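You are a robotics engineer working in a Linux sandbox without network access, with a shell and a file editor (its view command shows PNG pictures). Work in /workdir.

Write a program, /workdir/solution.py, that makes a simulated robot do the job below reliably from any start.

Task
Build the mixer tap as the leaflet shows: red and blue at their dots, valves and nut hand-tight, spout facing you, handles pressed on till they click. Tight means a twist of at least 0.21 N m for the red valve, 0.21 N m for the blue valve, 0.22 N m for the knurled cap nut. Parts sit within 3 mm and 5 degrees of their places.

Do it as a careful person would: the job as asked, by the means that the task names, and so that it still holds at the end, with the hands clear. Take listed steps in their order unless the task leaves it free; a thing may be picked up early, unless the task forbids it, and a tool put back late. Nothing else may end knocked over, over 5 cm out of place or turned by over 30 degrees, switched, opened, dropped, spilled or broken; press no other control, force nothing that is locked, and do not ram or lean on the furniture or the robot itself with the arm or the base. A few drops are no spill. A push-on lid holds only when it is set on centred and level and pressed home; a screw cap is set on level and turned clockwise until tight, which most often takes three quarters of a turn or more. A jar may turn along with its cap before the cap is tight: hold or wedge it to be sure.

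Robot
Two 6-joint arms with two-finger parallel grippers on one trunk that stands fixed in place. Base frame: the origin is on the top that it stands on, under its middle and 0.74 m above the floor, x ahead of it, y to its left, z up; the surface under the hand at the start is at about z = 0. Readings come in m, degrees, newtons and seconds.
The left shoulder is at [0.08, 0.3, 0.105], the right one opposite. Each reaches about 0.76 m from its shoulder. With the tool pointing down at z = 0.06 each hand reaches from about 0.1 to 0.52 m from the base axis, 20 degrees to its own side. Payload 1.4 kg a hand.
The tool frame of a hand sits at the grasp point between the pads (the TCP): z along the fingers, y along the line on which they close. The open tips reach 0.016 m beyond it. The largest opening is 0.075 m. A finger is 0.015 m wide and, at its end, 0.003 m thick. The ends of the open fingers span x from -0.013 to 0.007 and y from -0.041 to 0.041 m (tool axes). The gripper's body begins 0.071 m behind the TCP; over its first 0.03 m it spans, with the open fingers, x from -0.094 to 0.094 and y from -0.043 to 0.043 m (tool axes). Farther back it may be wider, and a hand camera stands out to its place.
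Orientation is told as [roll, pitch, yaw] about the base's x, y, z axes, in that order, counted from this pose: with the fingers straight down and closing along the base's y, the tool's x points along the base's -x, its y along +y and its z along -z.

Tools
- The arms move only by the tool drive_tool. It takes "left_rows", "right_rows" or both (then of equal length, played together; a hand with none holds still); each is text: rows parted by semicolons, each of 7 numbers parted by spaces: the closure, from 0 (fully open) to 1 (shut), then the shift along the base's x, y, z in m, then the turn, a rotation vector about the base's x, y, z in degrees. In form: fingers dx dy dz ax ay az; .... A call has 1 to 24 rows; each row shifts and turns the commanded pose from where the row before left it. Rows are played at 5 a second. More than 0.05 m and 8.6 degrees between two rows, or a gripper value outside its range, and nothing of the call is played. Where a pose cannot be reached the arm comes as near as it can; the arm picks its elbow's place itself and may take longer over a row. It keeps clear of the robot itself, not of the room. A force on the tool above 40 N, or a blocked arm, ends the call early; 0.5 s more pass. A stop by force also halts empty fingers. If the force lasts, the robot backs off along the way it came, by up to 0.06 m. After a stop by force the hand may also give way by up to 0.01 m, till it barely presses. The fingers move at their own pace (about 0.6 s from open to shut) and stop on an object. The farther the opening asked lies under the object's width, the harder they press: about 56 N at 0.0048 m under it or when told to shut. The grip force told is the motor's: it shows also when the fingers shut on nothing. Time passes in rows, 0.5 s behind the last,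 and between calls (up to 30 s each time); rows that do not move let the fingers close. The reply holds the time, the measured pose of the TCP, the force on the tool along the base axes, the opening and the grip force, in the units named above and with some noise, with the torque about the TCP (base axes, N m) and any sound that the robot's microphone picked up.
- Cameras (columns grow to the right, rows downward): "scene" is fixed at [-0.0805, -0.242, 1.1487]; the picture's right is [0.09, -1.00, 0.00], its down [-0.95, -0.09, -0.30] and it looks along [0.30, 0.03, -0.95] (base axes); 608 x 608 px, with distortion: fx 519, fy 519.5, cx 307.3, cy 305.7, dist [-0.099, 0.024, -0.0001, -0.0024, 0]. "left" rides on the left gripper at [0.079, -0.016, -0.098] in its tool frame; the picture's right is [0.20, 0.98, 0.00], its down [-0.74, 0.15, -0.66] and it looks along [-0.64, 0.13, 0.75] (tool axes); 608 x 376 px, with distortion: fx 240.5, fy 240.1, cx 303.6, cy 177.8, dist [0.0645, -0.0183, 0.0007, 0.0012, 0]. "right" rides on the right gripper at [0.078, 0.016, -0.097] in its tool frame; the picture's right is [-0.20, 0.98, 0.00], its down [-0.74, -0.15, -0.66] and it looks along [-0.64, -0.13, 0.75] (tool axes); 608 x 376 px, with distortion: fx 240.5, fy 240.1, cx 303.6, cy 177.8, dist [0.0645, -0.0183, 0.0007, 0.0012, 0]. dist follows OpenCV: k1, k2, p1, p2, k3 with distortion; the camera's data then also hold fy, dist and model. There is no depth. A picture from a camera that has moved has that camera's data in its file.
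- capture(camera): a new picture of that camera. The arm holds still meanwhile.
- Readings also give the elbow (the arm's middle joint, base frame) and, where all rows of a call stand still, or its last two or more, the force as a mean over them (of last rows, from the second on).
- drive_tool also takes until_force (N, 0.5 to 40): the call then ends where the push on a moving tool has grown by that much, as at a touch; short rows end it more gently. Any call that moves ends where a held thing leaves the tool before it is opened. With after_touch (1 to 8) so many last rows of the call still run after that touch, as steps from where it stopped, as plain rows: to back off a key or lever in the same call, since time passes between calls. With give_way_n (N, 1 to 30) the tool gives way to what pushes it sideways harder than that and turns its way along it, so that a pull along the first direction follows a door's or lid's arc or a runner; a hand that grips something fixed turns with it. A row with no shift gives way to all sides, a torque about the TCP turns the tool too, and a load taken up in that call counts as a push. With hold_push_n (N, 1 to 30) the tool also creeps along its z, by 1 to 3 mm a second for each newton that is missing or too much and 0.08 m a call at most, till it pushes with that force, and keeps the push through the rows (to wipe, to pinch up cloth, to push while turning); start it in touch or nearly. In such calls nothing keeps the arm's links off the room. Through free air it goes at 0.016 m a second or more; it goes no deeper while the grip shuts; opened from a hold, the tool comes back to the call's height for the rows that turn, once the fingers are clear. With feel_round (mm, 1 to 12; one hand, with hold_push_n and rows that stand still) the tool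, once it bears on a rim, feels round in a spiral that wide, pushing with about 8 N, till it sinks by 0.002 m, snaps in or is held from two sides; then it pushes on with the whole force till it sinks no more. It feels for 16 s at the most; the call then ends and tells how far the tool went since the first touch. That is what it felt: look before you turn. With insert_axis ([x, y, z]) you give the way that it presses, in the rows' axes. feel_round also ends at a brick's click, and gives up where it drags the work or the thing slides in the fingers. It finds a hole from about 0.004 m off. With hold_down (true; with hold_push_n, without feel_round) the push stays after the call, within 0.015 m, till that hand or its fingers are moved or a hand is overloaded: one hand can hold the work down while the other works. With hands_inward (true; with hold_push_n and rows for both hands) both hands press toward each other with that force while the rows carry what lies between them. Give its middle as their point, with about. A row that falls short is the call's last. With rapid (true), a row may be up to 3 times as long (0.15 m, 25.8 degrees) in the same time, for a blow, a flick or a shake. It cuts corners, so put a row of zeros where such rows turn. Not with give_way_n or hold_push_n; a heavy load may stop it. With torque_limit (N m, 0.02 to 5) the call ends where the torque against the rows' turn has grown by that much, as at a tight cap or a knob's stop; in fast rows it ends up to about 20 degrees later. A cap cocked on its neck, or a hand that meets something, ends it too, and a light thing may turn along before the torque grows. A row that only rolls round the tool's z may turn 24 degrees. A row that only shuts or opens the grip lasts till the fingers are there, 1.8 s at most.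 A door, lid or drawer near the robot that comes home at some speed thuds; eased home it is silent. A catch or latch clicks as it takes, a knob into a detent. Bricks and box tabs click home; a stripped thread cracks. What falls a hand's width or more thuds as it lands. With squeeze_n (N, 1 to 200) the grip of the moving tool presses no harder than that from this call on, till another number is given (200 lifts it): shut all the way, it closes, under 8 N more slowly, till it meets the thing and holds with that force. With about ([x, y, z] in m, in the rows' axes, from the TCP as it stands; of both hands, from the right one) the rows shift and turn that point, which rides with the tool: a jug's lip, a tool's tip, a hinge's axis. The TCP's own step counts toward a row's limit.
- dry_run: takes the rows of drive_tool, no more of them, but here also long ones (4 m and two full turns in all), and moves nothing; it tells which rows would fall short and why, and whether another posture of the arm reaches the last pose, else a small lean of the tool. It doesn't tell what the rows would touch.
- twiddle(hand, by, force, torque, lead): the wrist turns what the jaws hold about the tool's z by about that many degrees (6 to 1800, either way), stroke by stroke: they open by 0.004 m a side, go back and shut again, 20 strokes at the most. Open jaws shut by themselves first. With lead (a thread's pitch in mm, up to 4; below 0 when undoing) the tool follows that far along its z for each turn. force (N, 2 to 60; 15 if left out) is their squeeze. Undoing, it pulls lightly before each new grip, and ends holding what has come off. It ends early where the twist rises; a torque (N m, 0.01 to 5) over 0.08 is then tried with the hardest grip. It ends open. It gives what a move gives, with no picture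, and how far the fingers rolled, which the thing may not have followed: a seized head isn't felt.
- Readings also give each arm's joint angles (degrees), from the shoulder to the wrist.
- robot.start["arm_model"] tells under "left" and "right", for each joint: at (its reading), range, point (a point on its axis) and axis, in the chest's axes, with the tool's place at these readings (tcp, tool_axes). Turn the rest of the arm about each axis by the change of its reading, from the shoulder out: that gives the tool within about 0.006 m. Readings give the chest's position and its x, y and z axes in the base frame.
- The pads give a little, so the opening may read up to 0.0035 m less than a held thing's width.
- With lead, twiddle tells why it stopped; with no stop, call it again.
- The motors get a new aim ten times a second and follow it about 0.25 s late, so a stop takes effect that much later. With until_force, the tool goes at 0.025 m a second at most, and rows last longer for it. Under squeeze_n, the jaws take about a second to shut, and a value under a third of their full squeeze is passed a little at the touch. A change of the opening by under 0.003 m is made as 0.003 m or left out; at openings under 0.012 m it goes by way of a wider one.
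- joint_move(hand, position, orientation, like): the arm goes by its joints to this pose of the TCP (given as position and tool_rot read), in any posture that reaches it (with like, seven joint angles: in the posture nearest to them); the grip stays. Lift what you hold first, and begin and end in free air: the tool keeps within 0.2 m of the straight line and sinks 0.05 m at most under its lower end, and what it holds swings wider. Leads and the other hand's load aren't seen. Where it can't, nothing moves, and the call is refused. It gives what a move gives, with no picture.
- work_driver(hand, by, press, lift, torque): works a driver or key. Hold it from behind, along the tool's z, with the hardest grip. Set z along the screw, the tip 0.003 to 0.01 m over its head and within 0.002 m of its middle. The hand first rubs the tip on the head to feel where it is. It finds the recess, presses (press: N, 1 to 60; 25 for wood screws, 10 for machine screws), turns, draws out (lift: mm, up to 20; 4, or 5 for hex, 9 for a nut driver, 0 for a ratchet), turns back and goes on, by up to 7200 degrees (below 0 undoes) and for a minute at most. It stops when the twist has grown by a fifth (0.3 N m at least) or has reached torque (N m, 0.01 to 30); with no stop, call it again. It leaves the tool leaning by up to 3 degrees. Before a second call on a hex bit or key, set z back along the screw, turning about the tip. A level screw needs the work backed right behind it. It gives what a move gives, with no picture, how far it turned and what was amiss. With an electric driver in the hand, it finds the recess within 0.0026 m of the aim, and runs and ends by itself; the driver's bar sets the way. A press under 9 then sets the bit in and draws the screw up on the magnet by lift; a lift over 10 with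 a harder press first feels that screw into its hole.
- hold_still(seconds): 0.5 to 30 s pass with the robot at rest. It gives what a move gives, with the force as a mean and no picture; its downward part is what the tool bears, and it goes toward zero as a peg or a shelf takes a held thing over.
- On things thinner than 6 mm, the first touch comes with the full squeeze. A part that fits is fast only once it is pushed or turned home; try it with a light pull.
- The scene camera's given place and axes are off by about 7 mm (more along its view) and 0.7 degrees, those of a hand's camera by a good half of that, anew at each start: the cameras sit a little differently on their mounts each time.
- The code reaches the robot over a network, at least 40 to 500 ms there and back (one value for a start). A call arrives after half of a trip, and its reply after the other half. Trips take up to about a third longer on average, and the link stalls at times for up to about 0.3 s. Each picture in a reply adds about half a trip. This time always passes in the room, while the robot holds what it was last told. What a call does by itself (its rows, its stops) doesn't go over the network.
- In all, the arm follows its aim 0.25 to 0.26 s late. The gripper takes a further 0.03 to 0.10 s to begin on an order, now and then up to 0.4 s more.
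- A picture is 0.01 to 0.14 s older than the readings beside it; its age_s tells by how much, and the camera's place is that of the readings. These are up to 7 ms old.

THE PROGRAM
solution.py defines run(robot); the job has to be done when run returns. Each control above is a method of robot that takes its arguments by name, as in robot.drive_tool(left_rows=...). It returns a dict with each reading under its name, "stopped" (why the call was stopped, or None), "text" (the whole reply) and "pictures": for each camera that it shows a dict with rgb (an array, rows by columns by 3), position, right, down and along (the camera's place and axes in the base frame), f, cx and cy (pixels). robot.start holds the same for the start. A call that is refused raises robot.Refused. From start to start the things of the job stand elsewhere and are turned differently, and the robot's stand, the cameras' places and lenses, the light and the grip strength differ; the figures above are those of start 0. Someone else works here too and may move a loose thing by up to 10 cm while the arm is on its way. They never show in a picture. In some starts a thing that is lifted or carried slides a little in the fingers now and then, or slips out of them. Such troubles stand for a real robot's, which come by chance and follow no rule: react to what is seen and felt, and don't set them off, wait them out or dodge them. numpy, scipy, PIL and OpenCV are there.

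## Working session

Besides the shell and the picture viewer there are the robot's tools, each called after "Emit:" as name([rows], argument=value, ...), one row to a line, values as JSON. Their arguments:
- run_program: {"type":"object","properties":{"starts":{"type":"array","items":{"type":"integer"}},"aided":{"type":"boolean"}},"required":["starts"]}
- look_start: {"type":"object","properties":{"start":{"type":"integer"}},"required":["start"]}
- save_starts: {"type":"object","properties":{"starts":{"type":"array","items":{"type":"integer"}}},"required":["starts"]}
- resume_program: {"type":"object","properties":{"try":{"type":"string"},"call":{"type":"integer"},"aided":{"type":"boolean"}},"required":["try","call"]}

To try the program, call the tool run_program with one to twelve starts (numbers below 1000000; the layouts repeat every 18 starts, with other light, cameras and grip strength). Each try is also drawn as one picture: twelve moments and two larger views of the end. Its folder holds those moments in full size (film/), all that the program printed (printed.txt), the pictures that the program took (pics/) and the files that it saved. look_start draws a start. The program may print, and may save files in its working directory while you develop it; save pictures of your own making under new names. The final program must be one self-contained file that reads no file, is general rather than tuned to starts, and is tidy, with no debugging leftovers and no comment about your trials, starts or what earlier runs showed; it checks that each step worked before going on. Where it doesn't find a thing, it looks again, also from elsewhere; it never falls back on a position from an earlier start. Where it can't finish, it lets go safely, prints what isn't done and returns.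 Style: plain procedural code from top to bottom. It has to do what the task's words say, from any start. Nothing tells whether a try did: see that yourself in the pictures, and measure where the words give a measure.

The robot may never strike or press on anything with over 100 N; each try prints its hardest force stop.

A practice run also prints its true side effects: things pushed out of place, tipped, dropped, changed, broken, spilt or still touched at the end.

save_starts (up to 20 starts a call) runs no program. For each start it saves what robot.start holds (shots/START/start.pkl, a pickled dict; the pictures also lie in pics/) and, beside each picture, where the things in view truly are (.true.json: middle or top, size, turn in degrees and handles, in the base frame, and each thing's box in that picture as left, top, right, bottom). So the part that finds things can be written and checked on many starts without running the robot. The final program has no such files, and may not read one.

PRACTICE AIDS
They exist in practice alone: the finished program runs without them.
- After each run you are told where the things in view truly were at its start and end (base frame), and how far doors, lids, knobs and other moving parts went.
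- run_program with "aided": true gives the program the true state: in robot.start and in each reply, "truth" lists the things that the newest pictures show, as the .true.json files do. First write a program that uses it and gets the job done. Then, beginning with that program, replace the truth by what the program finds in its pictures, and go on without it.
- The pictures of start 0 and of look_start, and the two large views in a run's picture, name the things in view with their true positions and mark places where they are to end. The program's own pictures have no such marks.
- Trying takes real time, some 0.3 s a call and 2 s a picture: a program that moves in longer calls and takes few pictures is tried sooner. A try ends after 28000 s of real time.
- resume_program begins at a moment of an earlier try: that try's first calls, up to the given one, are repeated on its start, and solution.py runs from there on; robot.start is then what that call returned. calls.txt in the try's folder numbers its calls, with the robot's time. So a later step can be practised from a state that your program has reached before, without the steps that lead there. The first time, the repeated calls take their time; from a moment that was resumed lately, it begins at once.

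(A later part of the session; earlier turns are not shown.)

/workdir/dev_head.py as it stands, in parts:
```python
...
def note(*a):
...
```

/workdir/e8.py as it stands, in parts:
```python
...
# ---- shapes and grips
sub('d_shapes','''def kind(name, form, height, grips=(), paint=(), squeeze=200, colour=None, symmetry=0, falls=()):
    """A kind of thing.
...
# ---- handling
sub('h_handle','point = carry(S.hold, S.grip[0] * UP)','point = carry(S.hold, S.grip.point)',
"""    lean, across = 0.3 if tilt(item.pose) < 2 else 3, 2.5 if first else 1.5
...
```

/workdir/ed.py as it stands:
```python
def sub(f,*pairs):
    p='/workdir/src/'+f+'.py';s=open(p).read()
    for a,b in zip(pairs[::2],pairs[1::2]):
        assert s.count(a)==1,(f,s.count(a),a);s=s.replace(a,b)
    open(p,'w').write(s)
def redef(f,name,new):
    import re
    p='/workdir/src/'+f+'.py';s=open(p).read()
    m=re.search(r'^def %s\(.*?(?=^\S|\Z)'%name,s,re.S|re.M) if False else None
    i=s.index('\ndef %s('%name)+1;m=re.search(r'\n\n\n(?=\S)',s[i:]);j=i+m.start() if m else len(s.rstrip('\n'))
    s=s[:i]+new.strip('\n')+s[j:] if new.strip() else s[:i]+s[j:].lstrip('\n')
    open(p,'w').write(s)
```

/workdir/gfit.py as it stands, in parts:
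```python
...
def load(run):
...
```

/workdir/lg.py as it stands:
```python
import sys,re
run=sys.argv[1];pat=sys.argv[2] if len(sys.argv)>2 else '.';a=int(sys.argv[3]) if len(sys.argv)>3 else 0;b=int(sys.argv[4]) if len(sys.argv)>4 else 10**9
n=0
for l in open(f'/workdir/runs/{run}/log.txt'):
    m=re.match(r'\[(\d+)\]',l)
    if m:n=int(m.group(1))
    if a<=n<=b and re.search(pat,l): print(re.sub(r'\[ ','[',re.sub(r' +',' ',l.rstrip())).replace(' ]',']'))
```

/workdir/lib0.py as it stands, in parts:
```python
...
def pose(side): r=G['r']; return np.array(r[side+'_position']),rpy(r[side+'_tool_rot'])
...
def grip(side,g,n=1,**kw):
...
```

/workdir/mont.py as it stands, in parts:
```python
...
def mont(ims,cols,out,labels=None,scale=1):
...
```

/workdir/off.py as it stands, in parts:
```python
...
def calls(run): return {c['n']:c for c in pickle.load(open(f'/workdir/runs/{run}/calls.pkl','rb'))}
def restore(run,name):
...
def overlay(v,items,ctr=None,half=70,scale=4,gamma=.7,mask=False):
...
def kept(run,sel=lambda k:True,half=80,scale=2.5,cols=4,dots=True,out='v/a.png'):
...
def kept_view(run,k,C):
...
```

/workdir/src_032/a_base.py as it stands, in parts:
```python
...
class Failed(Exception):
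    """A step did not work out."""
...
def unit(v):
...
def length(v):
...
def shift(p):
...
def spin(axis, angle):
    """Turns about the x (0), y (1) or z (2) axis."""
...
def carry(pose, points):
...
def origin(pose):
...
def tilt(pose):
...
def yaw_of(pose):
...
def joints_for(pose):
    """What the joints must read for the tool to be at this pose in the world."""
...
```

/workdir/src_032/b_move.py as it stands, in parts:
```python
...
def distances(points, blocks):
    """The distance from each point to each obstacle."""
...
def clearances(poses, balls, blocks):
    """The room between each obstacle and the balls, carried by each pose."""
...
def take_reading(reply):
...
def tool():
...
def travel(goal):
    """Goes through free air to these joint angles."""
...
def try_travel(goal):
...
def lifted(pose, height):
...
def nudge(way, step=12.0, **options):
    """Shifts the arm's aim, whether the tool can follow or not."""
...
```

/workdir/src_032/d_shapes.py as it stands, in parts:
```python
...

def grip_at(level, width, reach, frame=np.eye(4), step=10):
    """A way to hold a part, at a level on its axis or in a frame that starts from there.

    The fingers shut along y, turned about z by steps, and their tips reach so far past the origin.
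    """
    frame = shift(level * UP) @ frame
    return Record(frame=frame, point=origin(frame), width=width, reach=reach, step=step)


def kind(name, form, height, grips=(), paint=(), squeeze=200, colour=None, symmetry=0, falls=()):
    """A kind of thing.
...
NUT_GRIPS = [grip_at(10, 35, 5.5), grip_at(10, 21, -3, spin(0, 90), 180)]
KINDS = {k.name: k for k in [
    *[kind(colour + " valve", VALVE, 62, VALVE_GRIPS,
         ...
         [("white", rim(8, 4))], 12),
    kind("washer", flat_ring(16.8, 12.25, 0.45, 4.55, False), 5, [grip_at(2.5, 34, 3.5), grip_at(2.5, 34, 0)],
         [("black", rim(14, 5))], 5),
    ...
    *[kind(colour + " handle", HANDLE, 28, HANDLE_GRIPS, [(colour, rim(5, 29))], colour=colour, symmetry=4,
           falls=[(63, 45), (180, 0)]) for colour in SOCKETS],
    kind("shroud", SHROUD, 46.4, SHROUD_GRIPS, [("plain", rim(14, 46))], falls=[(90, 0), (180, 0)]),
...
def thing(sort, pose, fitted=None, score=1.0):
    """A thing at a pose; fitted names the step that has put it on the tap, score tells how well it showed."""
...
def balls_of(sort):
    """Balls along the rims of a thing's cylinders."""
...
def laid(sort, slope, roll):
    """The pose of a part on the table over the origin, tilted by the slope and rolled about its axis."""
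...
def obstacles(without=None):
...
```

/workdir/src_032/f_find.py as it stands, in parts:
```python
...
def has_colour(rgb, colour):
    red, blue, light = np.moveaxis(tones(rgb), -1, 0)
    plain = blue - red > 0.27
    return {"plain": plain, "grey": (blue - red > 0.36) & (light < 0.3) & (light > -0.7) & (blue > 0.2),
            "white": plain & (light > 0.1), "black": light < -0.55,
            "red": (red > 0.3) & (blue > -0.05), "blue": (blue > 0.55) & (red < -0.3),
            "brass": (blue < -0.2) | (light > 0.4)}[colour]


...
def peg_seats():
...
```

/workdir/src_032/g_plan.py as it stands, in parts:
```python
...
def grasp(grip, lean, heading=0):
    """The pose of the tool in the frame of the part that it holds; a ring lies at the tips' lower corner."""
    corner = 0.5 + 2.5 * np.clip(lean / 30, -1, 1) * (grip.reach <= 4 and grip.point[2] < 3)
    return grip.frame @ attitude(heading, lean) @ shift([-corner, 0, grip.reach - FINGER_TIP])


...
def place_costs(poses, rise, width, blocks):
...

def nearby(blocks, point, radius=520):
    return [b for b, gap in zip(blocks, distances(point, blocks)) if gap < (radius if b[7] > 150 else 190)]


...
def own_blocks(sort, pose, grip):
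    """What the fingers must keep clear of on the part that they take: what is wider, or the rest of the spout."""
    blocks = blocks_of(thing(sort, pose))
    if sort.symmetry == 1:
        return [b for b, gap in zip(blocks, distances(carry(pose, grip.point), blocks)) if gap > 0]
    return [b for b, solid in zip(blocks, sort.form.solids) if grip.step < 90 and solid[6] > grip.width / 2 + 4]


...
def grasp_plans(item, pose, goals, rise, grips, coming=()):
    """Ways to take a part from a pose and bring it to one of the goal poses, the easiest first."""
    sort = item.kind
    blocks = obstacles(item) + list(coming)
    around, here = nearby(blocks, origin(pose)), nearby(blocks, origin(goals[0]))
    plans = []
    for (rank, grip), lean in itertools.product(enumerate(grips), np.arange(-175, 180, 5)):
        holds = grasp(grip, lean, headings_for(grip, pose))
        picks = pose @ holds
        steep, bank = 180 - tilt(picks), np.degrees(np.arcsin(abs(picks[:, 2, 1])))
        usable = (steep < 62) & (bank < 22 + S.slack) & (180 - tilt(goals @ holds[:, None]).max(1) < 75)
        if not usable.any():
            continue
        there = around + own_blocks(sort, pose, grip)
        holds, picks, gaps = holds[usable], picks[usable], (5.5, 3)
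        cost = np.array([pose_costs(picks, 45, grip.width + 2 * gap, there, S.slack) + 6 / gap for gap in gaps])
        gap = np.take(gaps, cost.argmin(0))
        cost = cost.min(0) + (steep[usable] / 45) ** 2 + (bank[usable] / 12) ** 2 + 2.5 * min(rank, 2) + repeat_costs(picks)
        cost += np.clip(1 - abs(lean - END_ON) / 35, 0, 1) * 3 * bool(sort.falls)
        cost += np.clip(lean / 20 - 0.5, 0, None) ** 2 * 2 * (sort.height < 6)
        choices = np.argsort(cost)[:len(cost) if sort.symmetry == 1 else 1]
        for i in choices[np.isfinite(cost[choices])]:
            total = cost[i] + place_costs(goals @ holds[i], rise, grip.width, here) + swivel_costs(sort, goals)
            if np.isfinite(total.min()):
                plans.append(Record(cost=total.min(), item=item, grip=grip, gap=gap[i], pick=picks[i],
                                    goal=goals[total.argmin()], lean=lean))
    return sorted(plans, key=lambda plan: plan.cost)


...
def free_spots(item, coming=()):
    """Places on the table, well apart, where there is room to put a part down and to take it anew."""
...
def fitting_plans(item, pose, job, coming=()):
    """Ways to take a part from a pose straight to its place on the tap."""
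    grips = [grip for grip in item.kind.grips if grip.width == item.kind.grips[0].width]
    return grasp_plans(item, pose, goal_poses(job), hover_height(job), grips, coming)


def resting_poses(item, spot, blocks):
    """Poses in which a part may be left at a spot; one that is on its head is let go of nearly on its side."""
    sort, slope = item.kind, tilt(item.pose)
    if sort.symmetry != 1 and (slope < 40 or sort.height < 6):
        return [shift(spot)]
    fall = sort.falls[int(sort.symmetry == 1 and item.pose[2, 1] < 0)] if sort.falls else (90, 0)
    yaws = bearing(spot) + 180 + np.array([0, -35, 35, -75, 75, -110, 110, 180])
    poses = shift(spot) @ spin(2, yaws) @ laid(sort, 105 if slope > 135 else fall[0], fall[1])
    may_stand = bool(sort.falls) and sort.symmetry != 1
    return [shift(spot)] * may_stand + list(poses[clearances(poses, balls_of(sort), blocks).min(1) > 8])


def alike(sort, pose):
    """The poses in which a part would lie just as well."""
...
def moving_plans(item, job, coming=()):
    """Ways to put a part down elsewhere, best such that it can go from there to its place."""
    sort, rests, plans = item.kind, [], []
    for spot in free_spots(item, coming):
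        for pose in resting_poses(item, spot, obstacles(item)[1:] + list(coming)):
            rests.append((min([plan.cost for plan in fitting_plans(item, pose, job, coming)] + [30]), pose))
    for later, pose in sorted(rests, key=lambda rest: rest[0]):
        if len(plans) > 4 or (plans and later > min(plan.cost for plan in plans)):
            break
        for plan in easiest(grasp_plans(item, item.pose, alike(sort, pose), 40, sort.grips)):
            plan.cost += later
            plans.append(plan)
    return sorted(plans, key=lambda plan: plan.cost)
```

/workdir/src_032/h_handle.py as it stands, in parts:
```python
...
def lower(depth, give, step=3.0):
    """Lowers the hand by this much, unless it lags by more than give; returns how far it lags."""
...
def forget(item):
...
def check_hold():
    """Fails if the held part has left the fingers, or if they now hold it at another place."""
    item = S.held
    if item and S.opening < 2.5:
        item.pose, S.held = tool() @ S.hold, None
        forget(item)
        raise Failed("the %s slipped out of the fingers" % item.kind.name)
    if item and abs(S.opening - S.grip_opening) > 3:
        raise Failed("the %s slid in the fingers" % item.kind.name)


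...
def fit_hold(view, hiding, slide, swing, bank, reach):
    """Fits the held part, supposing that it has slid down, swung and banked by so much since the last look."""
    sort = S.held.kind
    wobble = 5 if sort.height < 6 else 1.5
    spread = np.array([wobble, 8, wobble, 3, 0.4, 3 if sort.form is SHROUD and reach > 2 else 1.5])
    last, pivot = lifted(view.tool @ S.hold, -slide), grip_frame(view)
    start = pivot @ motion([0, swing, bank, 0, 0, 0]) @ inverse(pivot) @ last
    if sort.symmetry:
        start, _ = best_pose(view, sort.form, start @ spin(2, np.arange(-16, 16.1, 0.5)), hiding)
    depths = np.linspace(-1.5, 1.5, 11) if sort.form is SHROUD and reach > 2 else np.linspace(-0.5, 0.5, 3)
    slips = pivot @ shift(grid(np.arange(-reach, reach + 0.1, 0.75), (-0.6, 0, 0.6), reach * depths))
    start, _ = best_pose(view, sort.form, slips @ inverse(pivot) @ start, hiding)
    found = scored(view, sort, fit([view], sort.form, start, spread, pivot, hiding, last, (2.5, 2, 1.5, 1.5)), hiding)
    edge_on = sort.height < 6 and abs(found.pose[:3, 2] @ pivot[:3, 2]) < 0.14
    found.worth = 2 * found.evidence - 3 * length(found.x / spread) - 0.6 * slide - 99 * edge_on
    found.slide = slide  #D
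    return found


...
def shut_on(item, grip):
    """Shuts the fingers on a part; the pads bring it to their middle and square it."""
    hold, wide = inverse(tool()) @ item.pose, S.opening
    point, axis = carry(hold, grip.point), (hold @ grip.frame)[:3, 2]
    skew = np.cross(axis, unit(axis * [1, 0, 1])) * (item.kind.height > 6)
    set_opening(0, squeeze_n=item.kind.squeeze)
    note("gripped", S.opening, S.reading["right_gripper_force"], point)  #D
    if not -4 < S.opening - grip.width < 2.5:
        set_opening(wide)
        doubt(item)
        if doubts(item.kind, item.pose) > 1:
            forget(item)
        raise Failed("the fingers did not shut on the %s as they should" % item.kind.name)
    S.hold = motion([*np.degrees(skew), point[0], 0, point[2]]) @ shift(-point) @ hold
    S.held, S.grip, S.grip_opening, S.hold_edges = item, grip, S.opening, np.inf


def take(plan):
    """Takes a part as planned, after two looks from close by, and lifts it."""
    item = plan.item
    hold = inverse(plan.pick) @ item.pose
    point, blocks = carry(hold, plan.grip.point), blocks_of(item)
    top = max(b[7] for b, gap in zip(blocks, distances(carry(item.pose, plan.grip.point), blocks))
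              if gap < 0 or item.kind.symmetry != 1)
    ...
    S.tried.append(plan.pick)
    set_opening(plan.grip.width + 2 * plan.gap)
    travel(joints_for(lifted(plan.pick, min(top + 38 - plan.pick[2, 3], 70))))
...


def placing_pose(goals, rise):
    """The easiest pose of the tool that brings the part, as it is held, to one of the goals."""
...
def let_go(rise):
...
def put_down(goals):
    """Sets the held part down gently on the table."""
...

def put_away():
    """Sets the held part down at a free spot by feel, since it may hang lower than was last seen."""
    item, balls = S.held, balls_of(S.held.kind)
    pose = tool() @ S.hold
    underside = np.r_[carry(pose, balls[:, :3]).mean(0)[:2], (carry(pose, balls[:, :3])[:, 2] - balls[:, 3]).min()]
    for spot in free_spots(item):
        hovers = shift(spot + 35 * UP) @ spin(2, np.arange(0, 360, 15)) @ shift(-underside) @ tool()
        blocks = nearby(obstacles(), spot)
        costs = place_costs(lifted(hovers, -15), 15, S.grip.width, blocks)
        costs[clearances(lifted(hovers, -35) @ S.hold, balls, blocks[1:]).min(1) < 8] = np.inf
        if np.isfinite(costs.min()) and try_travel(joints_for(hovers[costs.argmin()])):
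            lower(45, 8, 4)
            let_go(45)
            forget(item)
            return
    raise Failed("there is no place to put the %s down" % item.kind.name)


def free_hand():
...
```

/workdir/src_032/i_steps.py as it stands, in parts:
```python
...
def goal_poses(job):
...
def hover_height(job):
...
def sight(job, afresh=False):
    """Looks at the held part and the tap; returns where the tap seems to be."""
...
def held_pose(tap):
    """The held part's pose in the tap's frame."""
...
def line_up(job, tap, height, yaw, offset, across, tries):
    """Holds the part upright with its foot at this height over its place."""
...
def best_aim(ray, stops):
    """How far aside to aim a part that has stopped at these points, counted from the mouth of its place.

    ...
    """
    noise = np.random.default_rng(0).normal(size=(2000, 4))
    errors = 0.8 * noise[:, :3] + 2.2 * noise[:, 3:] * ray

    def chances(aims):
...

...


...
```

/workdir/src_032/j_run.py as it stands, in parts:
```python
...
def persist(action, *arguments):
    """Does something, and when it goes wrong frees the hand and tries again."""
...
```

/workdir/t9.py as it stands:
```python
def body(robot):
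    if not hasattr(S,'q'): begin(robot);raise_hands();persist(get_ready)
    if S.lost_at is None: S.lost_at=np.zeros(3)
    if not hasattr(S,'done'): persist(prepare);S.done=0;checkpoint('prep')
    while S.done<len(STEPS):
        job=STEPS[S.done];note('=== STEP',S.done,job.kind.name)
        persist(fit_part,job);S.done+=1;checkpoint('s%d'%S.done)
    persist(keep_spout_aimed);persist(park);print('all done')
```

```bash
cd /workdir; python lg.py 032_start59 'settle|stopped|inspect|dry run|hold|lower' 791 891 | cut -c1-150 | head -34; python lg.py 032_start57 'dry run|stopped' 569 1110 | cut -c1-200 | awk '{$1=""; print}' | sort | uniq -c | sort -rn | head -5
```

```text
[794] hold shroud 0.48 0.63 0 [0.63 2.22 0.26 -0.96 0.22 -1.28] 41.6 bank -0.68
[797] hold shroud 0.7 0.83 0 [-0.67 -0.32 -0.26 -0.37 -0.09 -1.47] 41.6 bank 0.03
[798] settle [0.08 -3.95 -1.14] [-0.3, -1.4, -0.5]
[799] settle [-0.37 -0.42 -0.99] [-0.8, -1.2, -0.6]
[800] lower 3.0 0.75 [0.0, 0.5, 1.1]
[801] lower 6.0 1.93 [-0.3, 0.3, 4.4]
[802] lower 9.0 2.02 [-1.1, 0.8, 5.0]
[808] inspect shroud 0.19 0.2 0.34 1.0 [-0.1 -0.83 2.96 2.28 0.21 0.06]
[847] inspect shroud 0.36 0.38 0.62 1.0 [0.1 1.38 0.04 -0.4 0.29 0.91]
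[848] settle [4.59 2.49 4.4] [0.3, 0.4, 1.2]
[849] settle [5.47 3.72 1.85] [-0.2, 1.4, 3.5]
[850] inspect shroud 0.35 0.37 0.59 1.0 [-0.03 -0.47 0.21 0.24 -0.17 -0.63]
[851] settle [-5.42 2.23 -4.65] [-1.3, 2.6, 2.5]
[852] settle [-4.82 2.16 -1.61] [-1.0, 4.5, 1.4]
[853] settle [-4.85 2.19 -2.36] [-1.8, 5.1, 0.1]
[854] settle [-4.84 1.18 -1.98] [-3.4, 7.3, 0.5]
[855] settle [-6.3 0.38 -0.2] [-2.7, 9.2, -0.7]
[856] settle [-6.2 0.27 -0.1] [-4.7, 10.2, -1.4]
[857] settle [-5.97 0.48 -0.38] [-6.5, 10.5, -0.4]
[858] stopped stopped in row 1 (right hand): the arm was blocked (forearm on something outside); the commanded pose is now the measured one []
[858] settle [-8.32 0.07 0.13] [-0.7, 1.0, 0.2]
[865] inspect shroud 0.35 0.37 0.66 1.0 [-0.02 -0.33 0.58 -0.42 -1.45 0.15]
[866] settle [3.99 2.39 4.7] [-0.1, 0.4, 0.6]
[867] settle [4.62 3.53 -0.43] [-1.3, 0.9, 2.1]
[868] inspect shroud 0.44 0.46 0.61 1.0 [0.01 0.18 -0.07 -0.02 0.33 -0.06]
[869] settle [4.53 5.56 2.94] [-0.5, -0.2, 2.1]
[870] settle [-0.88 3.51 -2.43] [-0.7, 3.1, 4.3]
[871] settle [-4.3 0.92 -4.55] [-3.2, 5.2, 2.3]
[872] settle [-4.56 1.04 -4.11] [-1.0, 6.9, 1.3]
[873] settle [-5.63 0.02 -2.75] [-3.2, 6.9, 0.6]
[874] settle [-5.96 0.02 -1.66] [-2.9, 9.1, -1.3]
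[875] settle [-5.98 0.01 -1.37] [-6.2, 8.6, -1.3]
[876] stopped stopped in row 1 (right hand): the arm was blocked (forearm on something outside); the commanded pose is now the measured one []
[876] settle [-6.3 0.92 -2.77] [-1.4, 0.0, 0.0]
     70  dry run right hand would fall short: row 13, 14, 15 (row 13: the arm would meet the robot's body; short by 0.013 m and 3.0 degrees; no clear posture reaches t
     51  dry run right hand would fall short: row 13, 14, 15 (row 13: the arm would meet the robot's body; short by 0.009 m and 2.0 degrees; no clear posture reaches t
     24  dry run right hand would fall short: row 13, 14, 15 (row 13: the arm would meet the robot's body; short by 0.01 m and 3.0 degrees; no clear posture reaches th
     22  dry run right hand would fall short: row 14, 15 (row 14: the arm would meet the robot's body; short by 0.044 m and 1.0 degrees; no clear posture reaches the l
     22  dry run right hand would fall short: row 13, 14, 15 (row 13: the arm would meet the robot's body; short by 0.007 m and 2.0 degrees; no clear posture reaches t
```

```bash
cd /workdir; F='DROPP|found |TRUE|take |TROUBLE|gripped|UNREC|inserted|hold |stopped'; n=$(grep -E 'STEP 5' runs/032_start58/log.txt | tail -1| grep -oE '^\[[0-9]+' | tr -d '['); python lg.py 032_start58 "$F" $n 900 | cut -c1-135 | head -30
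```

```text
[629] TRUE [0. 76. 86.] est-true [1.54 0.62 -1.23] tilt 0 yaw -167.0
[634] take shroud lean -135 cost 16.49 [0. 0. 30.] 44 9 5.5 slack 0 [-11.46 16.82 114.87 43.25 136.32 84.36]
[645] gripped 42.5 55.7 [-0.26 0.01 5.22]
[647] hold shroud 0.44 0.62 0.0 [-0. -0.4 0.02 -0.64 -0.19 -1.85] 42.5 bank 0.02
[650] hold shroud 0.54 0.74 0 [0.03 -0.4 -0.25 -0.28 -0.08 1.15] 42.5 bank -0.22
[693] found shroud 0.45 [43.82 81.96 -42.65 -167.04 27.16 22.29]
[693] TRUE [-155. 9. 22.] est-true [1.1 -0.96 0.26] tilt 92 yaw 41.0
[694] take shroud lean -55 cost 9.68 [0. 0. 30.] 44 9 5.5 slack 0 [29.43 -9.36 137.2 56.75 54.23 -93.98]
[702] gripped 42.1 55.7 [0.7 0.5 5.8]
[704] hold shroud 0.58 0.76 0 [-0.2 -0.29 -0.06 -0.68 -0.18 0.03] 42.1 bank -0.2
[707] hold shroud 0.62 0.81 0 [-0.33 -0.11 -0.1 0.06 0.04 -0.15] 42.1 bank -0.54
[710] hold shroud 0.64 0.81 0 [-0.32 -0.27 -0.1 -0.05 0.06 0.06] 42.1 bank -0.88
[719] hold shroud 0.63 0.87 0 [-0.61 0.15 -0.18 0.1 0.11 -0.1] 42.1 bank -1.52
[728] hold shroud 0.66 0.79 0 [-0.3 -0.09 -0.09 0.04 0.11 0.33] 42.1 bank -1.84
[740] hold shroud 0.71 0.88 0 [0.69 -1.07 0.22 0.04 -0.08 -0.1] 41.9 bank -1.11
[751] hold shroud 0.69 0.88 0 [0.05 -0.29 0.02 -0.03 -0.04 0.18] 41.9 bank -1.06
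[760] hold shroud 0.69 0.82 0 [0.45 -1.45 0.15 0.5 -0.03 -0.14] 41.9 bank -0.59
[771] hold shroud 0.62 0.83 0 [-0.01 -0.72 -0. -0.2 0.1 -0.22] 41.9 bank -0.6
[779] hold shroud 0.66 0.83 0 [-0.42 0.16 -0.16 0.04 0.1 -0.24] 41.9 bank -1.04
[791] hold shroud 0.63 0.8 0.0 [0.13 -0.94 0.05 0.09 0.01 0.08] 41.9 bank -0.91
[803] hold shroud 0.62 0.76 0 [-0.4 -2.03 -0.16 0.77 0.04 0.79] 41.9 bank -1.34
[814] hold shroud 0.69 0.84 0 [0.18 -0.63 0.08 -0.09 0.03 -0.2] 41.9 bank -1.14
[826] hold shroud 0.71 0.87 0 [-0.39 -2.76 -0.19 0.16 0.08 -0.03] 41.9 bank -1.57
[833] TROUBLE the shroud did not go into its place
[835] TROUBLE there is no place to put the shroud down
[835] TROUBLE there is no place to put the shroud down
[835] TROUBLE there is no place to put the shroud down
[835] TROUBLE there is no place to put the shroud down
[835] UNRECOVERED shroud [('shroud', array([0., 76., 86.]), -167.0, 0, array([63., 110.])), ('shroud', array([-16., -59., 190.]), 86.0,
```

```bash
cd /workdir; export OMP_NUM_THREADS=1; python lg.py 032_start58 'peck|HELD' 704 790 | cut -c1-135 | head -18; cat > x3.py <<'EOF'
exec(open('off.py').read())
run=sys.argv[1];restore(run,'det');C=calls(run);K=[k for k in pickle.load(open(f'runs/{run}/kept.pkl','rb')) if k['call'] in eval(sys.argv[2]) and k['tag']!='tap']
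ims=[]
for k in K:
    v=kept_view(run,k,C);name,P=k['items'][0];ims.append(overlay(v,[(KINDS[name].form,P,None)],carry(P,KINDS[name].middle),90,2))
mont(ims,4,'v/a.png',[str(k['call']) for k in K])
EOF
python x3.py 032_start58 '(704,707,710,740)'
```

```text
[707] HELD est-true [0.8 -0.25 -4.57] along ray 4.3 tilt 0.4 true 1
[710] HELD est-true [-0.43 -3.15 -0.35] along ray -0.6 tilt 1.0 true 1
[713] peck 0.0 0.0 [-0.09 -0.25 2.72]
[716] pecked [-0.05 0.48 -0.31] inside -6
[719] HELD est-true [-0.02 -3.39 -0.12] along ray -0.9 tilt 0.3 true 2
[722] peck 0.0 -0.5 [0.26 -0.75 2.37]
[725] pecked [0.67 -0.6 -0.57] inside -6
[728] HELD est-true [-0.04 -3.07 -0.23] along ray -0.7 tilt 0.5 true 2
[733] peck -0.5 0.0 [0.05 -0.62 2.43]
[736] pecked [0.88 -0.39 -0.63] inside -6
[740] HELD est-true [0.18 -0.42 -3.19] along ray 2.9 tilt 1.6 true 1
[743] peck -0.5 0.0 [-0.6 0.15 3.87]
[748] pecked [-0.17 1.45 -4.] inside -6
[751] HELD est-true [0. -3.35 -0.56] along ray -0.6 tilt 0.5 true 3
[753] peck -0.5 -0.5 [0.11 -0.71 3.49]
[757] pecked [1.17 -0.46 -1.42] inside -6
[760] HELD est-true [0.51 0.05 -2.98] along ray 2.8 tilt 1.5 true 1
[763] peck -1.0 -0.5 [-1.21 0.03 3.46]
```

View /workdir/v/a.png

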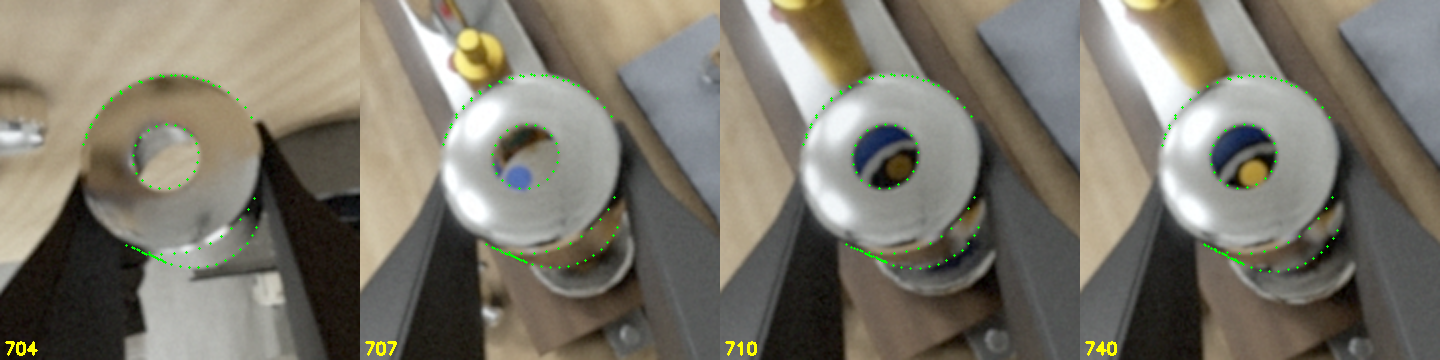

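```bash
cd /workdir; cat > e12.py <<'EOF'
from ed import *
sub('f_find','''"black": light < -0.55,''','''"black": (light < -0.55) & (blue > -0.25),''')
sub('d_shapes','''def grip_at(level, width, reach, frame=np.eye(4), step=10):''','''def grip_at(level, width, reach, frame=np.eye(4), step=10, aside=0):''',
'''    The fingers shut along y, turned about z by steps, and their tips reach so far past the origin.
''','''    The fingers shut along y, turned about z by steps; their tips reach so far past the origin,
    and the middle between them lies so far aside of it.
''','''reach=reach, step=step)''','''reach=reach, step=step, aside=aside)''',
'''KINDS = {k.name''','''WALL_GRIPS = [grip_at(2.5, 4.6, 0, aside=aside) for aside in (14.5, -14.5)]
KINDS = {k.name''',
'''[grip_at(2.5, 34, 3.5), grip_at(2.5, 34, 0)],''','''[grip_at(2.5, 34, 3.5)],''',
'''falls=[(63, 45), (180, 0)])''','''falls=[(63, 45), (106, 45), (180, 0)])''')
sub('g_plan','''shift([-corner, 0, grip.reach - FINGER_TIP])''','''shift([-corner, grip.aside, grip.reach - FINGER_TIP])''',
'''def nearby(blocks, point, radius=520):
    return [b for b, gap in zip(blocks, distances(point, blocks)) if gap < (radius if b[7] > 150 else 190)]
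''','''def nearby(blocks, point):
    """The obstacles that the arm could meet with its hand at this point: the higher, the farther off."""
    return [b for b, gap in zip(blocks, distances(point, blocks)) if gap < min(170 + 1.4 * b[7], 520)]


def grips_for(sort, pose):
    """The soft washer stays round on a peg or on its seat; elsewhere it has to be taken by its wall."""
    backed = pose[2, 3] > PLATE_TOP or any(length(origin(pose) - seat) < 11 for seat in peg_seats())
    return WALL_GRIPS if sort.name == "washer" and not backed else sort.grips
''',
'''    grips = [grip for grip in item.kind.grips if grip.width == item.kind.grips[0].width]
    return grasp_plans(item, pose, goal_poses(job), hover_height(job), grips, coming)
''','''    grips = grips_for(item.kind, pose)
    grips, extra = [grip for grip in grips if grip.width == grips[0].width], 5 * bool(grips[0].aside)
    return grasp_plans(item, pose, lifted(goal_poses(job), extra), hover_height(job) - extra, grips, coming)
''',
'''laid(sort, 105 if slope > 135 else fall[0], fall[1])''','''laid(sort, min(fall[0] + 20 * (slope > 135), 97), fall[1])''',
'''alike(sort, pose), 40, sort.grips)):''','''alike(sort, pose), 40, grips_for(sort, item.pose))):''',
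'''+ 2.5 * min(rank, 2) + repeat''','''+ 2.5 * min(rank, 2) * (not grip.aside) + repeat''')
sub('h_handle','''point[0], 0, point[2]])''','''point[0], -grip.aside, point[2]])''')
redef('h_handle','put_away','''def put_away():
    """Sets the held part down at a free spot by feel, since it may hang lower than was last seen."""
    item, balls = S.held, balls_of(S.held.kind)
    for pitch, spot in itertools.product((0, 25, -25, 50, -50), free_spots(item)):
        hand, blocks = tool() @ spin(1, pitch), nearby(obstacles(), spot)
        points = carry(hand @ S.hold, balls[:, :3])
        underside = np.r_[points.mean(0)[:2], (points[:, 2] - balls[:, 3]).min()]
        hovers = shift(spot + 35 * UP) @ spin(2, np.arange(0, 360, 15)) @ shift(-underside) @ hand
        costs = place_costs(lifted(hovers, -15), 15, S.grip.width, blocks)
        costs[clearances(lifted(hovers, -35) @ S.hold, balls, blocks[1:]).min(1) < 8] = np.inf
        if np.isfinite(costs.min()) and try_travel(joints_for(hovers[costs.argmin()])):
            lower(45, 8, 4)
            let_go(45)
            forget(item)
        if not S.held:
            return
    raise Failed("there is no place to put the %s down" % item.kind.name)
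''')
sub('j_run','''    take(plan)
    put_down(alike(plan.item.kind, plan.goal))
    if tilt(plan.goal) > 95:
''','''    on_its_head = tilt(plan.item.pose) > 135 and plan.item.kind.height > 6
    take(plan)
    put_down(alike(plan.item.kind, plan.goal))
    if on_its_head and tilt(plan.goal) > 1:
''')
sub('i_steps','''    errors = 0.8 * noise[:, :3] + 2.2 * noise[:, 3:] * ray
''','''    errors = np.resize([0.8, 0.8, 0.8, 2.4], (2000, 1)) * noise[:, :3] + 2.2 * noise[:, 3:] * ray
''')
redef('i_steps','insert','''def peck(job, tap, least):
    """Lowers the held part; tells whether it got by this much past the edge of its place, and where it stopped."""
    thin, inside = job.kind.height < 6, max(job.entry - 6, job.stop + 1.5)
    lag = lower(held_pose(tap)[2, 3] - max(inside - 2.5, job.stop - 1.5), 5)
    stop = origin(held_pose(tap)) - job.site - job.entry * UP
    note("pecked", stop, "inside", inside - job.entry)  #D
    if held_pose(tap)[2, 3] < inside + least:
        if lag < 4 or not thin:
            lag += lower(held_pose(tap)[2, 3] - job.stop - 5, 7 - max(lag, 0), 8)
            lag += lower(held_pose(tap)[2, 3] - job.stop + 3 * (not thin), 5 if thin else 6)
        tap = sight(job)
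        note("inserted", origin(held_pose(tap)) - job.site, tilt(held_pose(tap)), "lag", lag)  #D
        if held_pose(tap)[2, 3] < max(job.entry - 4, job.stop + 4):
            if thin and lag > 3:
                nudge((lag - 1) * UP)
            return True, stop
    nudge((max(job.entry + 4 - held_pose(tap)[2, 3], 4) + max(lag, 5)) * UP)
    return False, stop


def insert(job):
    """Lowers the held part onto its pin or into its hole, and tries a little aside where it meets the edge.

    A washer that is held by its wall is let go just above its seat, since a finger is in its hole.
    """
    place = placing_pose(goal_poses(job), hover_height(job))
    yaw = yaw_of(place @ S.hold)
    travel(joints_for(lifted(place, hover_height(job))))
    tap = sight(job, True)
    line_up(job, tap, job.clear + 6, yaw, np.zeros(3), 1.5, 2)
    ray = unit(origin(tool() @ S.hold) - origin(tool() @ CAMERA_MOUNT))
    stops = []
    while len(stops) < 12:
        offset = best_aim(ray, stops)
        if job.clear > job.entry:
            line_up(job, tap, job.entry + 5, yaw, offset, 1.5, 2)
        tap = sight(job, len(stops) % 3 == 2)
        line_up(job, tap, job.entry + (2 if S.grip.aside else 3), yaw, offset, 0.6, 6)
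        note("peck", offset[0], offset[1], origin(held_pose(tap)) - job.site - job.entry * UP)  #D
        went_in, stop = (True, None) if S.grip.aside else peck(job, tap, min(0.7 * len(stops), 1.4) * job.pinch)
        if went_in:
            S.held.fitted = job
            let_go(max(job.clear + FINGER_TIP + 10 - tool()[2, 3], 20))
            return
        stops.append(stop)
    raise Failed("the %s did not go into its place" % job.kind.name)
''')
sub('i_steps','def peck(job, tap, least):\n    """Lowers the held part; tells whether it got by this much past the edge of its place, and where it stopped."""','def peck(job, tap, leeway):\n    """Lowers the held part; tells whether it got into its place, and where it first stopped, counted from the mouth."""','inside + least','inside + leeway')
EOF
python e12.py; cat > t14.py <<'EOF'
exec(open('/workdir/t9.py').read().split('def body')[0])
def body(robot):
    take_reading(robot.start);S.closure=1-S.opening/75
    S.things=[i for i in S.things if i.kind.name!='washer'];S.held=None;S.tried=[]
    for p in ([-118,80.3,0],[-57.3,133.3,0]): S.things.append(thing(KINDS['washer'],shift(p),score=.8))
    for job in STEPS[:2]: note('=== STEP');persist(fit_part,job)
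EOF
python lg.py 032_start61 'checkpoint' | tr '\n' ' '; python mk.py t14.py runs/032_start61/cp_prep.pkl; sed -n '308,311p' runs/032_start61/calls.txt
```

```text
[53] checkpoint cal [53] checkpoint det [95] checkpoint prep [391] checkpoint s1 [610] checkpoint s2 308 437.2 s drive_tool
309 437.4 s capture
310 444.4 s dry_run
311 445.2 s dry_run
```

Emit:
resume_program(try="032_start61", call=309, aided=true)

```text
start 61: the program ran to its end; ended at 537 s after 72 calls; force stops 0; side effects: none; picture: runs/034_start61/film.png
truly, at the start (base frame, m): black sealing washer middle [0.222, 0.101, 0.021], turned -94.0 degrees; valve shroud middle [0.523, -0.432, 0.023], turned 132.0 degrees; small white ring middle [0.356, 0.091, 0.02], turned -94.0 degrees; large white ring middle [0.421, 0.086, 0.02], turned -94.0 degrees; black sealing washer middle [0.217, 0.037, 0.021], turned -94.0 degrees; valve shroud middle [0.201, -0.251, 0.023], turned 112.0 degrees; small white ring middle [0.352, 0.027, 0.02], turned -94.0 degrees; large white ring middle [0.416, 0.022, 0.02], turned -94.0 degrees; swivel spout middle [0.435, -0.228, 0.045], turned 176.0 degrees; red valve middle [0.28, 0.146, 0.016], turned 179.0 degrees; red-capped handle middle [0.413, -0.376, 0.014], turned 52.0 degrees; blue valve middle [0.292, 0.062, 0.025], turned -27.0 degrees; blue-capped handle middle [0.253, -0.445, 0.014], turned -106.0 degrees; knurled cap nut middle [0.241, -0.368, 0.011], turned 92.0 degrees; clear juice cup middle [0.368, 0.285, 0.026], turned -90.0 degrees; crank middle [0.478, 0.329, 0.039], turned -90.0 degrees
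truly, at the end (base frame, m): black sealing washer middle [0.348, -0.074, 0.084], turned -117.0 degrees; valve shroud middle [0.523, -0.432, 0.023], turned 132.0 degrees; small white ring middle [0.356, 0.091, 0.02], turned -94.0 degrees; large white ring middle [0.421, 0.086, 0.02], turned -94.0 degrees; black sealing washer middle [0.348, -0.226, 0.084], turned -155.0 degrees; valve shroud middle [0.201, -0.251, 0.023], turned 112.0 degrees; small white ring middle [0.352, 0.027, 0.02], turned -94.0 degrees; large white ring middle [0.416, 0.022, 0.02], turned -94.0 degrees; swivel spout middle [0.435, -0.228, 0.045], turned 176.0 degrees; red valve middle [0.225, -0.152, 0.016], turned -125.0 degrees; red-capped handle middle [0.413, -0.376, 0.014], turned 52.0 degrees; blue valve middle [0.291, 0.062, 0.025], turned -29.0 degrees; blue-capped handle middle [0.253, -0.445, 0.014], turned -106.0 degrees; knurled cap nut middle [0.241, -0.368, 0.011], turned 92.0 degrees; grey spout rest middle [0.436, -0.218, 0.023], turned -94.0 degrees; juicer stand middle [0.348, 0.475, 0.058], turned -90.0 degrees
calls 167 real 133 cpu 15
```

```bash
cd /workdir; python lg.py 034_start61 'take |gripped|hold |HELD|peck|pinched|fitted|TROUBLE' | cut -c1-125 | head -24; for s in 54 56 57 58 59 60 63; do echo -n "$s: "; grep -E 'DROPPED|TROUBLE' runs/032_start$s/log.txt | grep -v 'washer' | sed -E 's/ row.*//; s/TROUBLE (the )?//; s/ out of the fingers//; s/DROPPED/D/' | grep -v slipped | tr '\n' ';' | cut -c1-520; echo; done
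```

```text
[97] take washer lean 10 cost 8.1 [0. 0. 2.5] 4.6 0 5.5 slack 4 [48.41 8.02 120.38 43.32 87.41 3.32]
[109] gripped 5.5 8.8 [2.24 15.25 12.83]
[112] hold washer 0.9 0.98 0.0 [-1.07 -2.99 1.07 -2.16 -0.38 1.01] 5.5 bank -1.62
[114] hold washer 0.74 0.96 0.0 [-0.05 -0.13 0.05 0.01 -0.03 0.11] 5.5 bank -1.68
[114] HELD est-true [0.08 0.01 0.34] along ray -0.2 tilt 0.6 true 0
[117] hold washer 0.69 0.82 0 [-0.28 -0.19 0.26 0.02 -0.01 -0.09] 5.5 bank -2.07
[117] HELD est-true [-0.26 -0.51 0.87] along ray -1.0 tilt 0.6 true 1
[119] peck 0.0 0.0 [-0.04 -0.51 2.92]
[128] pinched 33.3
[131] fitted washer 0.77 0.87 1.0 [-0.63 0.3 0.22] tilt 1.13 yaw -9.82
[132] take washer lean 5 cost 7.77 [0. 0. 2.5] 4.6 0 5.5 slack 4 [53. 26.66 95.51 54.89 85.31 -22.08]
[147] gripped 5.5 7.2 [0.21 -14.56 12.77]
[149] hold washer 0.68 0.73 0.0 [-0.95 0.29 0.82 -0.08 0.27 0.71] 5.5 bank -1.21
[151] hold washer 0.74 0.83 0 [0.86 0.47 -0.76 0.16 0.11 -0.08] 5.5 bank -0.07
[151] HELD est-true [0.45 -0.02 -0.16] along ray 0.4 tilt 1.5 true 1
[153] hold washer 0.74 0.89 0 [-0.02 0.2 0.01 -0.06 0.1 -0.24] 5.5 bank -0.09
[153] HELD est-true [0.13 0.04 -0.54] along ray 0.5 tilt 0.2 true 1
[156] peck 0.0 0.0 [0.47 -0.47 0.5]
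[164] pinched 33.6
[167] fitted washer 0.86 0.87 1.0 [0.03 0.11 0.92] tilt 1.15 yaw -50.27
54: [482] D red valve;[732] D shroud;[820] D shroud;[970] D small ring;[1084] D spout;[1242] spout did not go into its place ;[1381] D nut;[1615] fingers did not shut on the red handle as they should ;

56: [206] D red valve;[348] blue valve is no longer where it was ;[505] D shroud;[649] D small ring;[847] D small ring;[1274] arm was stopped on its way ;[1330] blue handle slid in the fingers ;[1335] D blue handle;[1337] there is no place to put the blue handle down ;[1577] fingers did not shut on the blue handle as they should ;[1588] blue handle is no longer where it was ;

57: [391] D shroud;[433] shroud is no longer where it was ;[480] arm was stopped on its way ;[532] D shroud;[797] shroud can't be taken where it is ;[1002] shroud can't be taken where it is ;[1103] arm was stopped on its way ;[1265] shroud can't be taken where it is ;[1318] D small ring;[1484] D large ring;[1620] D large ring;[1707] D nut;

58: [226] D red valve;[409] D blue valve;[558] D shroud;[833] shroud did not go into its place ;[835] there is no place to put the shroud down ;[835] there is no place to put the shroud down ;[835] there is no place to put the shroud down ;[835] there is no place to put the shroud down ;

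59: [636] D shroud;[733] D shroud;[808] shroud is no longer where it was ;[859] hand met something ;[877] hand met something ;[891] hand met something ;[938] D small ring;[1067] D spout;[1158] D large ring;

60: [228] hand met something ;[253] hand met something ;[429] D blue valve;[580] D shroud;[677] hand met something ;[697] D shroud;[848] D large ring;[932] D spout;[990] spout can't be brought to its place as it is held ;[1178] D large ring;[1185] large ring does not sit in its place ;[1478] D blue handle;

63: [678] D shroud;[726] shroud can't be brought to its place as it is held ;[849] shroud is no longer where it was ;[967] D small ring;[1090] D spout;[1227] D large ring;[1520] D red handle;[1554] red handle can't be taken where it is ;[1623] red handle can't be taken where it is ;[1832] red handle was not found ;[1837] red handle does not sit in its place ;
```

```bash
cd /workdir; G='take |stopped|TROUBLE|gripped|settle'; python lg.py 032_start56 "$G|hold" 1268 1330 | cut -c1-230 | head -24; echo; python lg.py 032_start57 "$G" 468 481 | cut -c1-230; echo; python lg.py 032_start60 "$G" 655 678 | cut -c1-170 | tail -9; echo; python lg.py 032_start54 "peck|HELD|take|found|TRUE" 1084 1242 | cut -c1-120 | head -16
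```

```text
[1271] take red handle lean 15 cost 2.5 [0. 0. 21.] 50 6 5.5 slack 0 [-43.72 -25.25 144.7 49.24 80.5 -41.]
[1273] stopped None ["right hand out of reach, approached as far as the arm can: row 13 (row 13: the arm would meet the robot's body; short by 0.01 m and 5.0 degrees)"]
[1274] stopped None ["right hand out of reach, approached as far as the arm can: row 1 (row 1: the arm would meet the robot's body; short by 0.011 m and 6.0 degrees)"]
[1274] TROUBLE the arm was stopped on its way
[1275] take red handle lean 15 cost 2.52 [0. 0. 21.] 50 6 5.5 slack 0 [-42.54 -24.72 144.36 50.46 101.95 48.23]
[1279] settle [-0.93 -1.13 0.86] [0.4, -0.2, 0.7]
[1281] settle [-0.37 -0.17 -0.42] [0.2, -1.5, 0.7]
[1282] settle [0.5 0.68 0.41] [-0.6, 0.4, 0.8]
[1283] gripped 49.0 52.8 [-0.06 -0.49 9.58]
[1285] hold red handle 0.56 0.77 0.0 [-0.01 -1.91 0.65 0.44 -0.08 1.05] 49.0 bank -0.49
[1287] hold red handle 0.54 0.77 0.0 [0.53 -0.07 0.49 -0.16 0.18 -0.39] 49.0 bank -0.5
[1288] settle [-1.02 0.45 0.55] [0.2, -1.0, 0.1]
[1289] hold red handle 0.56 0.79 0 [0.37 0.21 -0.07 0.01 -0.02 -0.24] 49.0 bank -0.21
[1290] settle [-0.27 0.13 -2.65] [2.3, 1.1, -0.5]
[1291] settle [-0.22 0.25 -0.03] [1.8, 0.2, -0.4]
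[1299] hold red handle 0.52 0.76 0 [-0.65 1.46 -0.63 0.3 0.03 -0.52] 49.0 bank -0.16
[1306] settle [-0.01 0.81 -0.12] [2.0, 1.5, 1.5]
[1316] take blue handle lean 40 cost 4.46 [0. 0. 21.] 50 6 5.5 slack 0 [-29.86 18.88 107.49 41.71 129.34 72.13]
[1321] settle [-0.14 -2.15 0.86] [1.1, 0.4, 0.7]
[1322] settle [-0.35 -0.24 -1.01] [0.5, 0.0, -0.5]
[1324] settle [-0.58 -1.04 1.38] [1.0, -0.2, 0.8]
[1325] settle [-1.28 0.35 -1.04] [0.9, 0.1, 1.7]
[1326] settle [-0.38 0.06 -1.36] [-2.4, 0.2, -0.1]
[1327] settle [-0.09 0.35 -0.66] [-1.1, 0.0, -0.3]

[477] take shroud lean -20 cost 5.66 [0. 0. 30.] 44 9 5.5 slack 0 [-4.71 -6.08 138.35 65.28 100.72 -32.33]
[479] stopped None ["right hand out of reach, approached as far as the arm can: row 19 (row 19: the arm would meet the robot's body; short by 0.002 m and 5.0 degrees)"]
[480] stopped None ["right hand out of reach, approached as far as the arm can: row 1 (row 1: the arm would meet the robot's body; short by 0.002 m and 6.0 degrees)"]
[480] TROUBLE the arm was stopped on its way

[667] take shroud lean -100 cost 11.49 [0. 0. 30.] 44 9 3.0 slack 0 [49.23 20.64 105.79 56.03 103.49 -76.62]
[672] settle [-0.83 -0.87 5.01] [0.0, 2.6, 3.3]
[673] settle [-0.24 -1.07 4.5] [-2.1, 1.3, 5.3]
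[675] settle [-1.44 -1.12 21.22] [-5.0, 2.9, 15.7]
[676] settle [-1.04 -0.96 24.09] [-9.8, 6.2, 28.9]
[677] TROUBLE the hand met something

[1118] found spout 0.5 [-2.86 2.24 99.39 134.24 -27.31 14.86]
[1118] TRUE [124. 29. 49.] est-true [1.4 -3.04 -3.] tilt 4 yaw -171.0
[1119] take spout lean 20 cost 2.29 [0. 0. 34.] 35.5 12 5.5 slack 0 [-8.11 28.65 85.96 49.24 104.79 38.2]
[1132] HELD est-true [4.66 0.77 -3.58] along ray 5.1 tilt 0.1 true 4
[1136] HELD est-true [4.54 0.32 -3.89] along ray 5.2 tilt 0.5 true 3
[1139] peck 0.0 0.0 [0.01 -0.36 3.19]
[1143] pecked [0.12 -0.49 -1.64] inside -6.0
[1146] HELD est-true [3.86 0.95 -3.15] along ray 4.6 tilt 0.2 true 3
[1147] peck 0.5 0.5 [0.28 0.68 4.12]
[1151] pecked [0.87 -0.08 -1.82] inside -6.0
[1155] HELD est-true [3.58 0.73 -2.53] along ray 3.9 tilt 0.1 true 3
[1159] peck -0.5 0.0 [-0.03 0.09 2.95]
[1163] pecked [-0.74 0.39 -1.8] inside -6.0
[1166] HELD est-true [4.45 0.8 -2.94] along ray 4.6 tilt 0.4 true 2
[1168] peck 1.5 1.0 [1.37 1.42 2.75]
[1172] pecked [1.51 2.03 -1.91] inside -6.0
```

```bash
cd /workdir; export OMP_NUM_THREADS=1 OPENBLAS_NUM_THREADS=1; cat > e13.py <<'EOF'
from ed import *
sub('g_plan','''    return [b for b, solid in zip(blocks, sort.form.solids) if grip.step < 90 and solid[6] > grip.width / 2 + 4]''',
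'''    return [b for b, solid in zip(blocks, sort.form.solids) if sort.form is VALVE and solid[6] > grip.width / 2 + 4]''')
EOF
python e13.py; cat xv.py | head; SHOW=0 python hb.py 030,031,032 spout | cut -c1-150; cp src/h_handle.py /tmp/h.py; sed -i 's/sort.form is SHROUD and reach > 2/sort.form in (SHROUD, SPOUT) and reach > 2/' src/h_handle.py;  SHOW=0 python hb.py 030,031,032 spout | cut -c1-150; cp /tmp/h.py src/h_handle.py
```

```text
import inspect as _i,re as _re
def patch(name,*pairs):
    src=mk.core();m=_re.search(r'^def %s\(.*?(?=^\S)'%name,src,_re.S|_re.M)[0]
    for a,b in zip(pairs[::2],pairs[1::2]):
        assert a in m,a;m=m.replace(a,b)
    exec(m,globals())
spout      look2 n 36 xy med 1.9 p90 3.6 max 5.6 | z 2.1 sd 2.3 | depth -1.9 sd 2.2 | tilt sd 1.4 | failed 0
spout      first n 27 xy med 1.7 p90 3.4 max 7.7 | z -0.0 sd 1.7 | depth 1.2 sd 2.6 | tilt sd 1.5 | failed 0
spout      attap n 86 xy med 1.9 p90 4.2 max 7.7 | z -0.9 sd 1.6 | depth 1.5 sd 2.4 | tilt sd 1.4 | failed 0
spout      look2 n 36 xy med 1.9 p90 3.6 max 5.6 | z 2.1 sd 2.3 | depth -1.9 sd 2.2 | tilt sd 1.4 | failed 0
spout      first n 27 xy med 1.9 p90 3.4 max 7.4 | z -0.1 sd 1.5 | depth 0.8 sd 2.4 | tilt sd 1.6 | failed 0
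spout      attap n 86 xy med 1.6 p90 3.0 max 7.4 | z -0.3 sd 1.3 | depth 0.7 sd 1.9 | tilt sd 1.2 | failed 0
```

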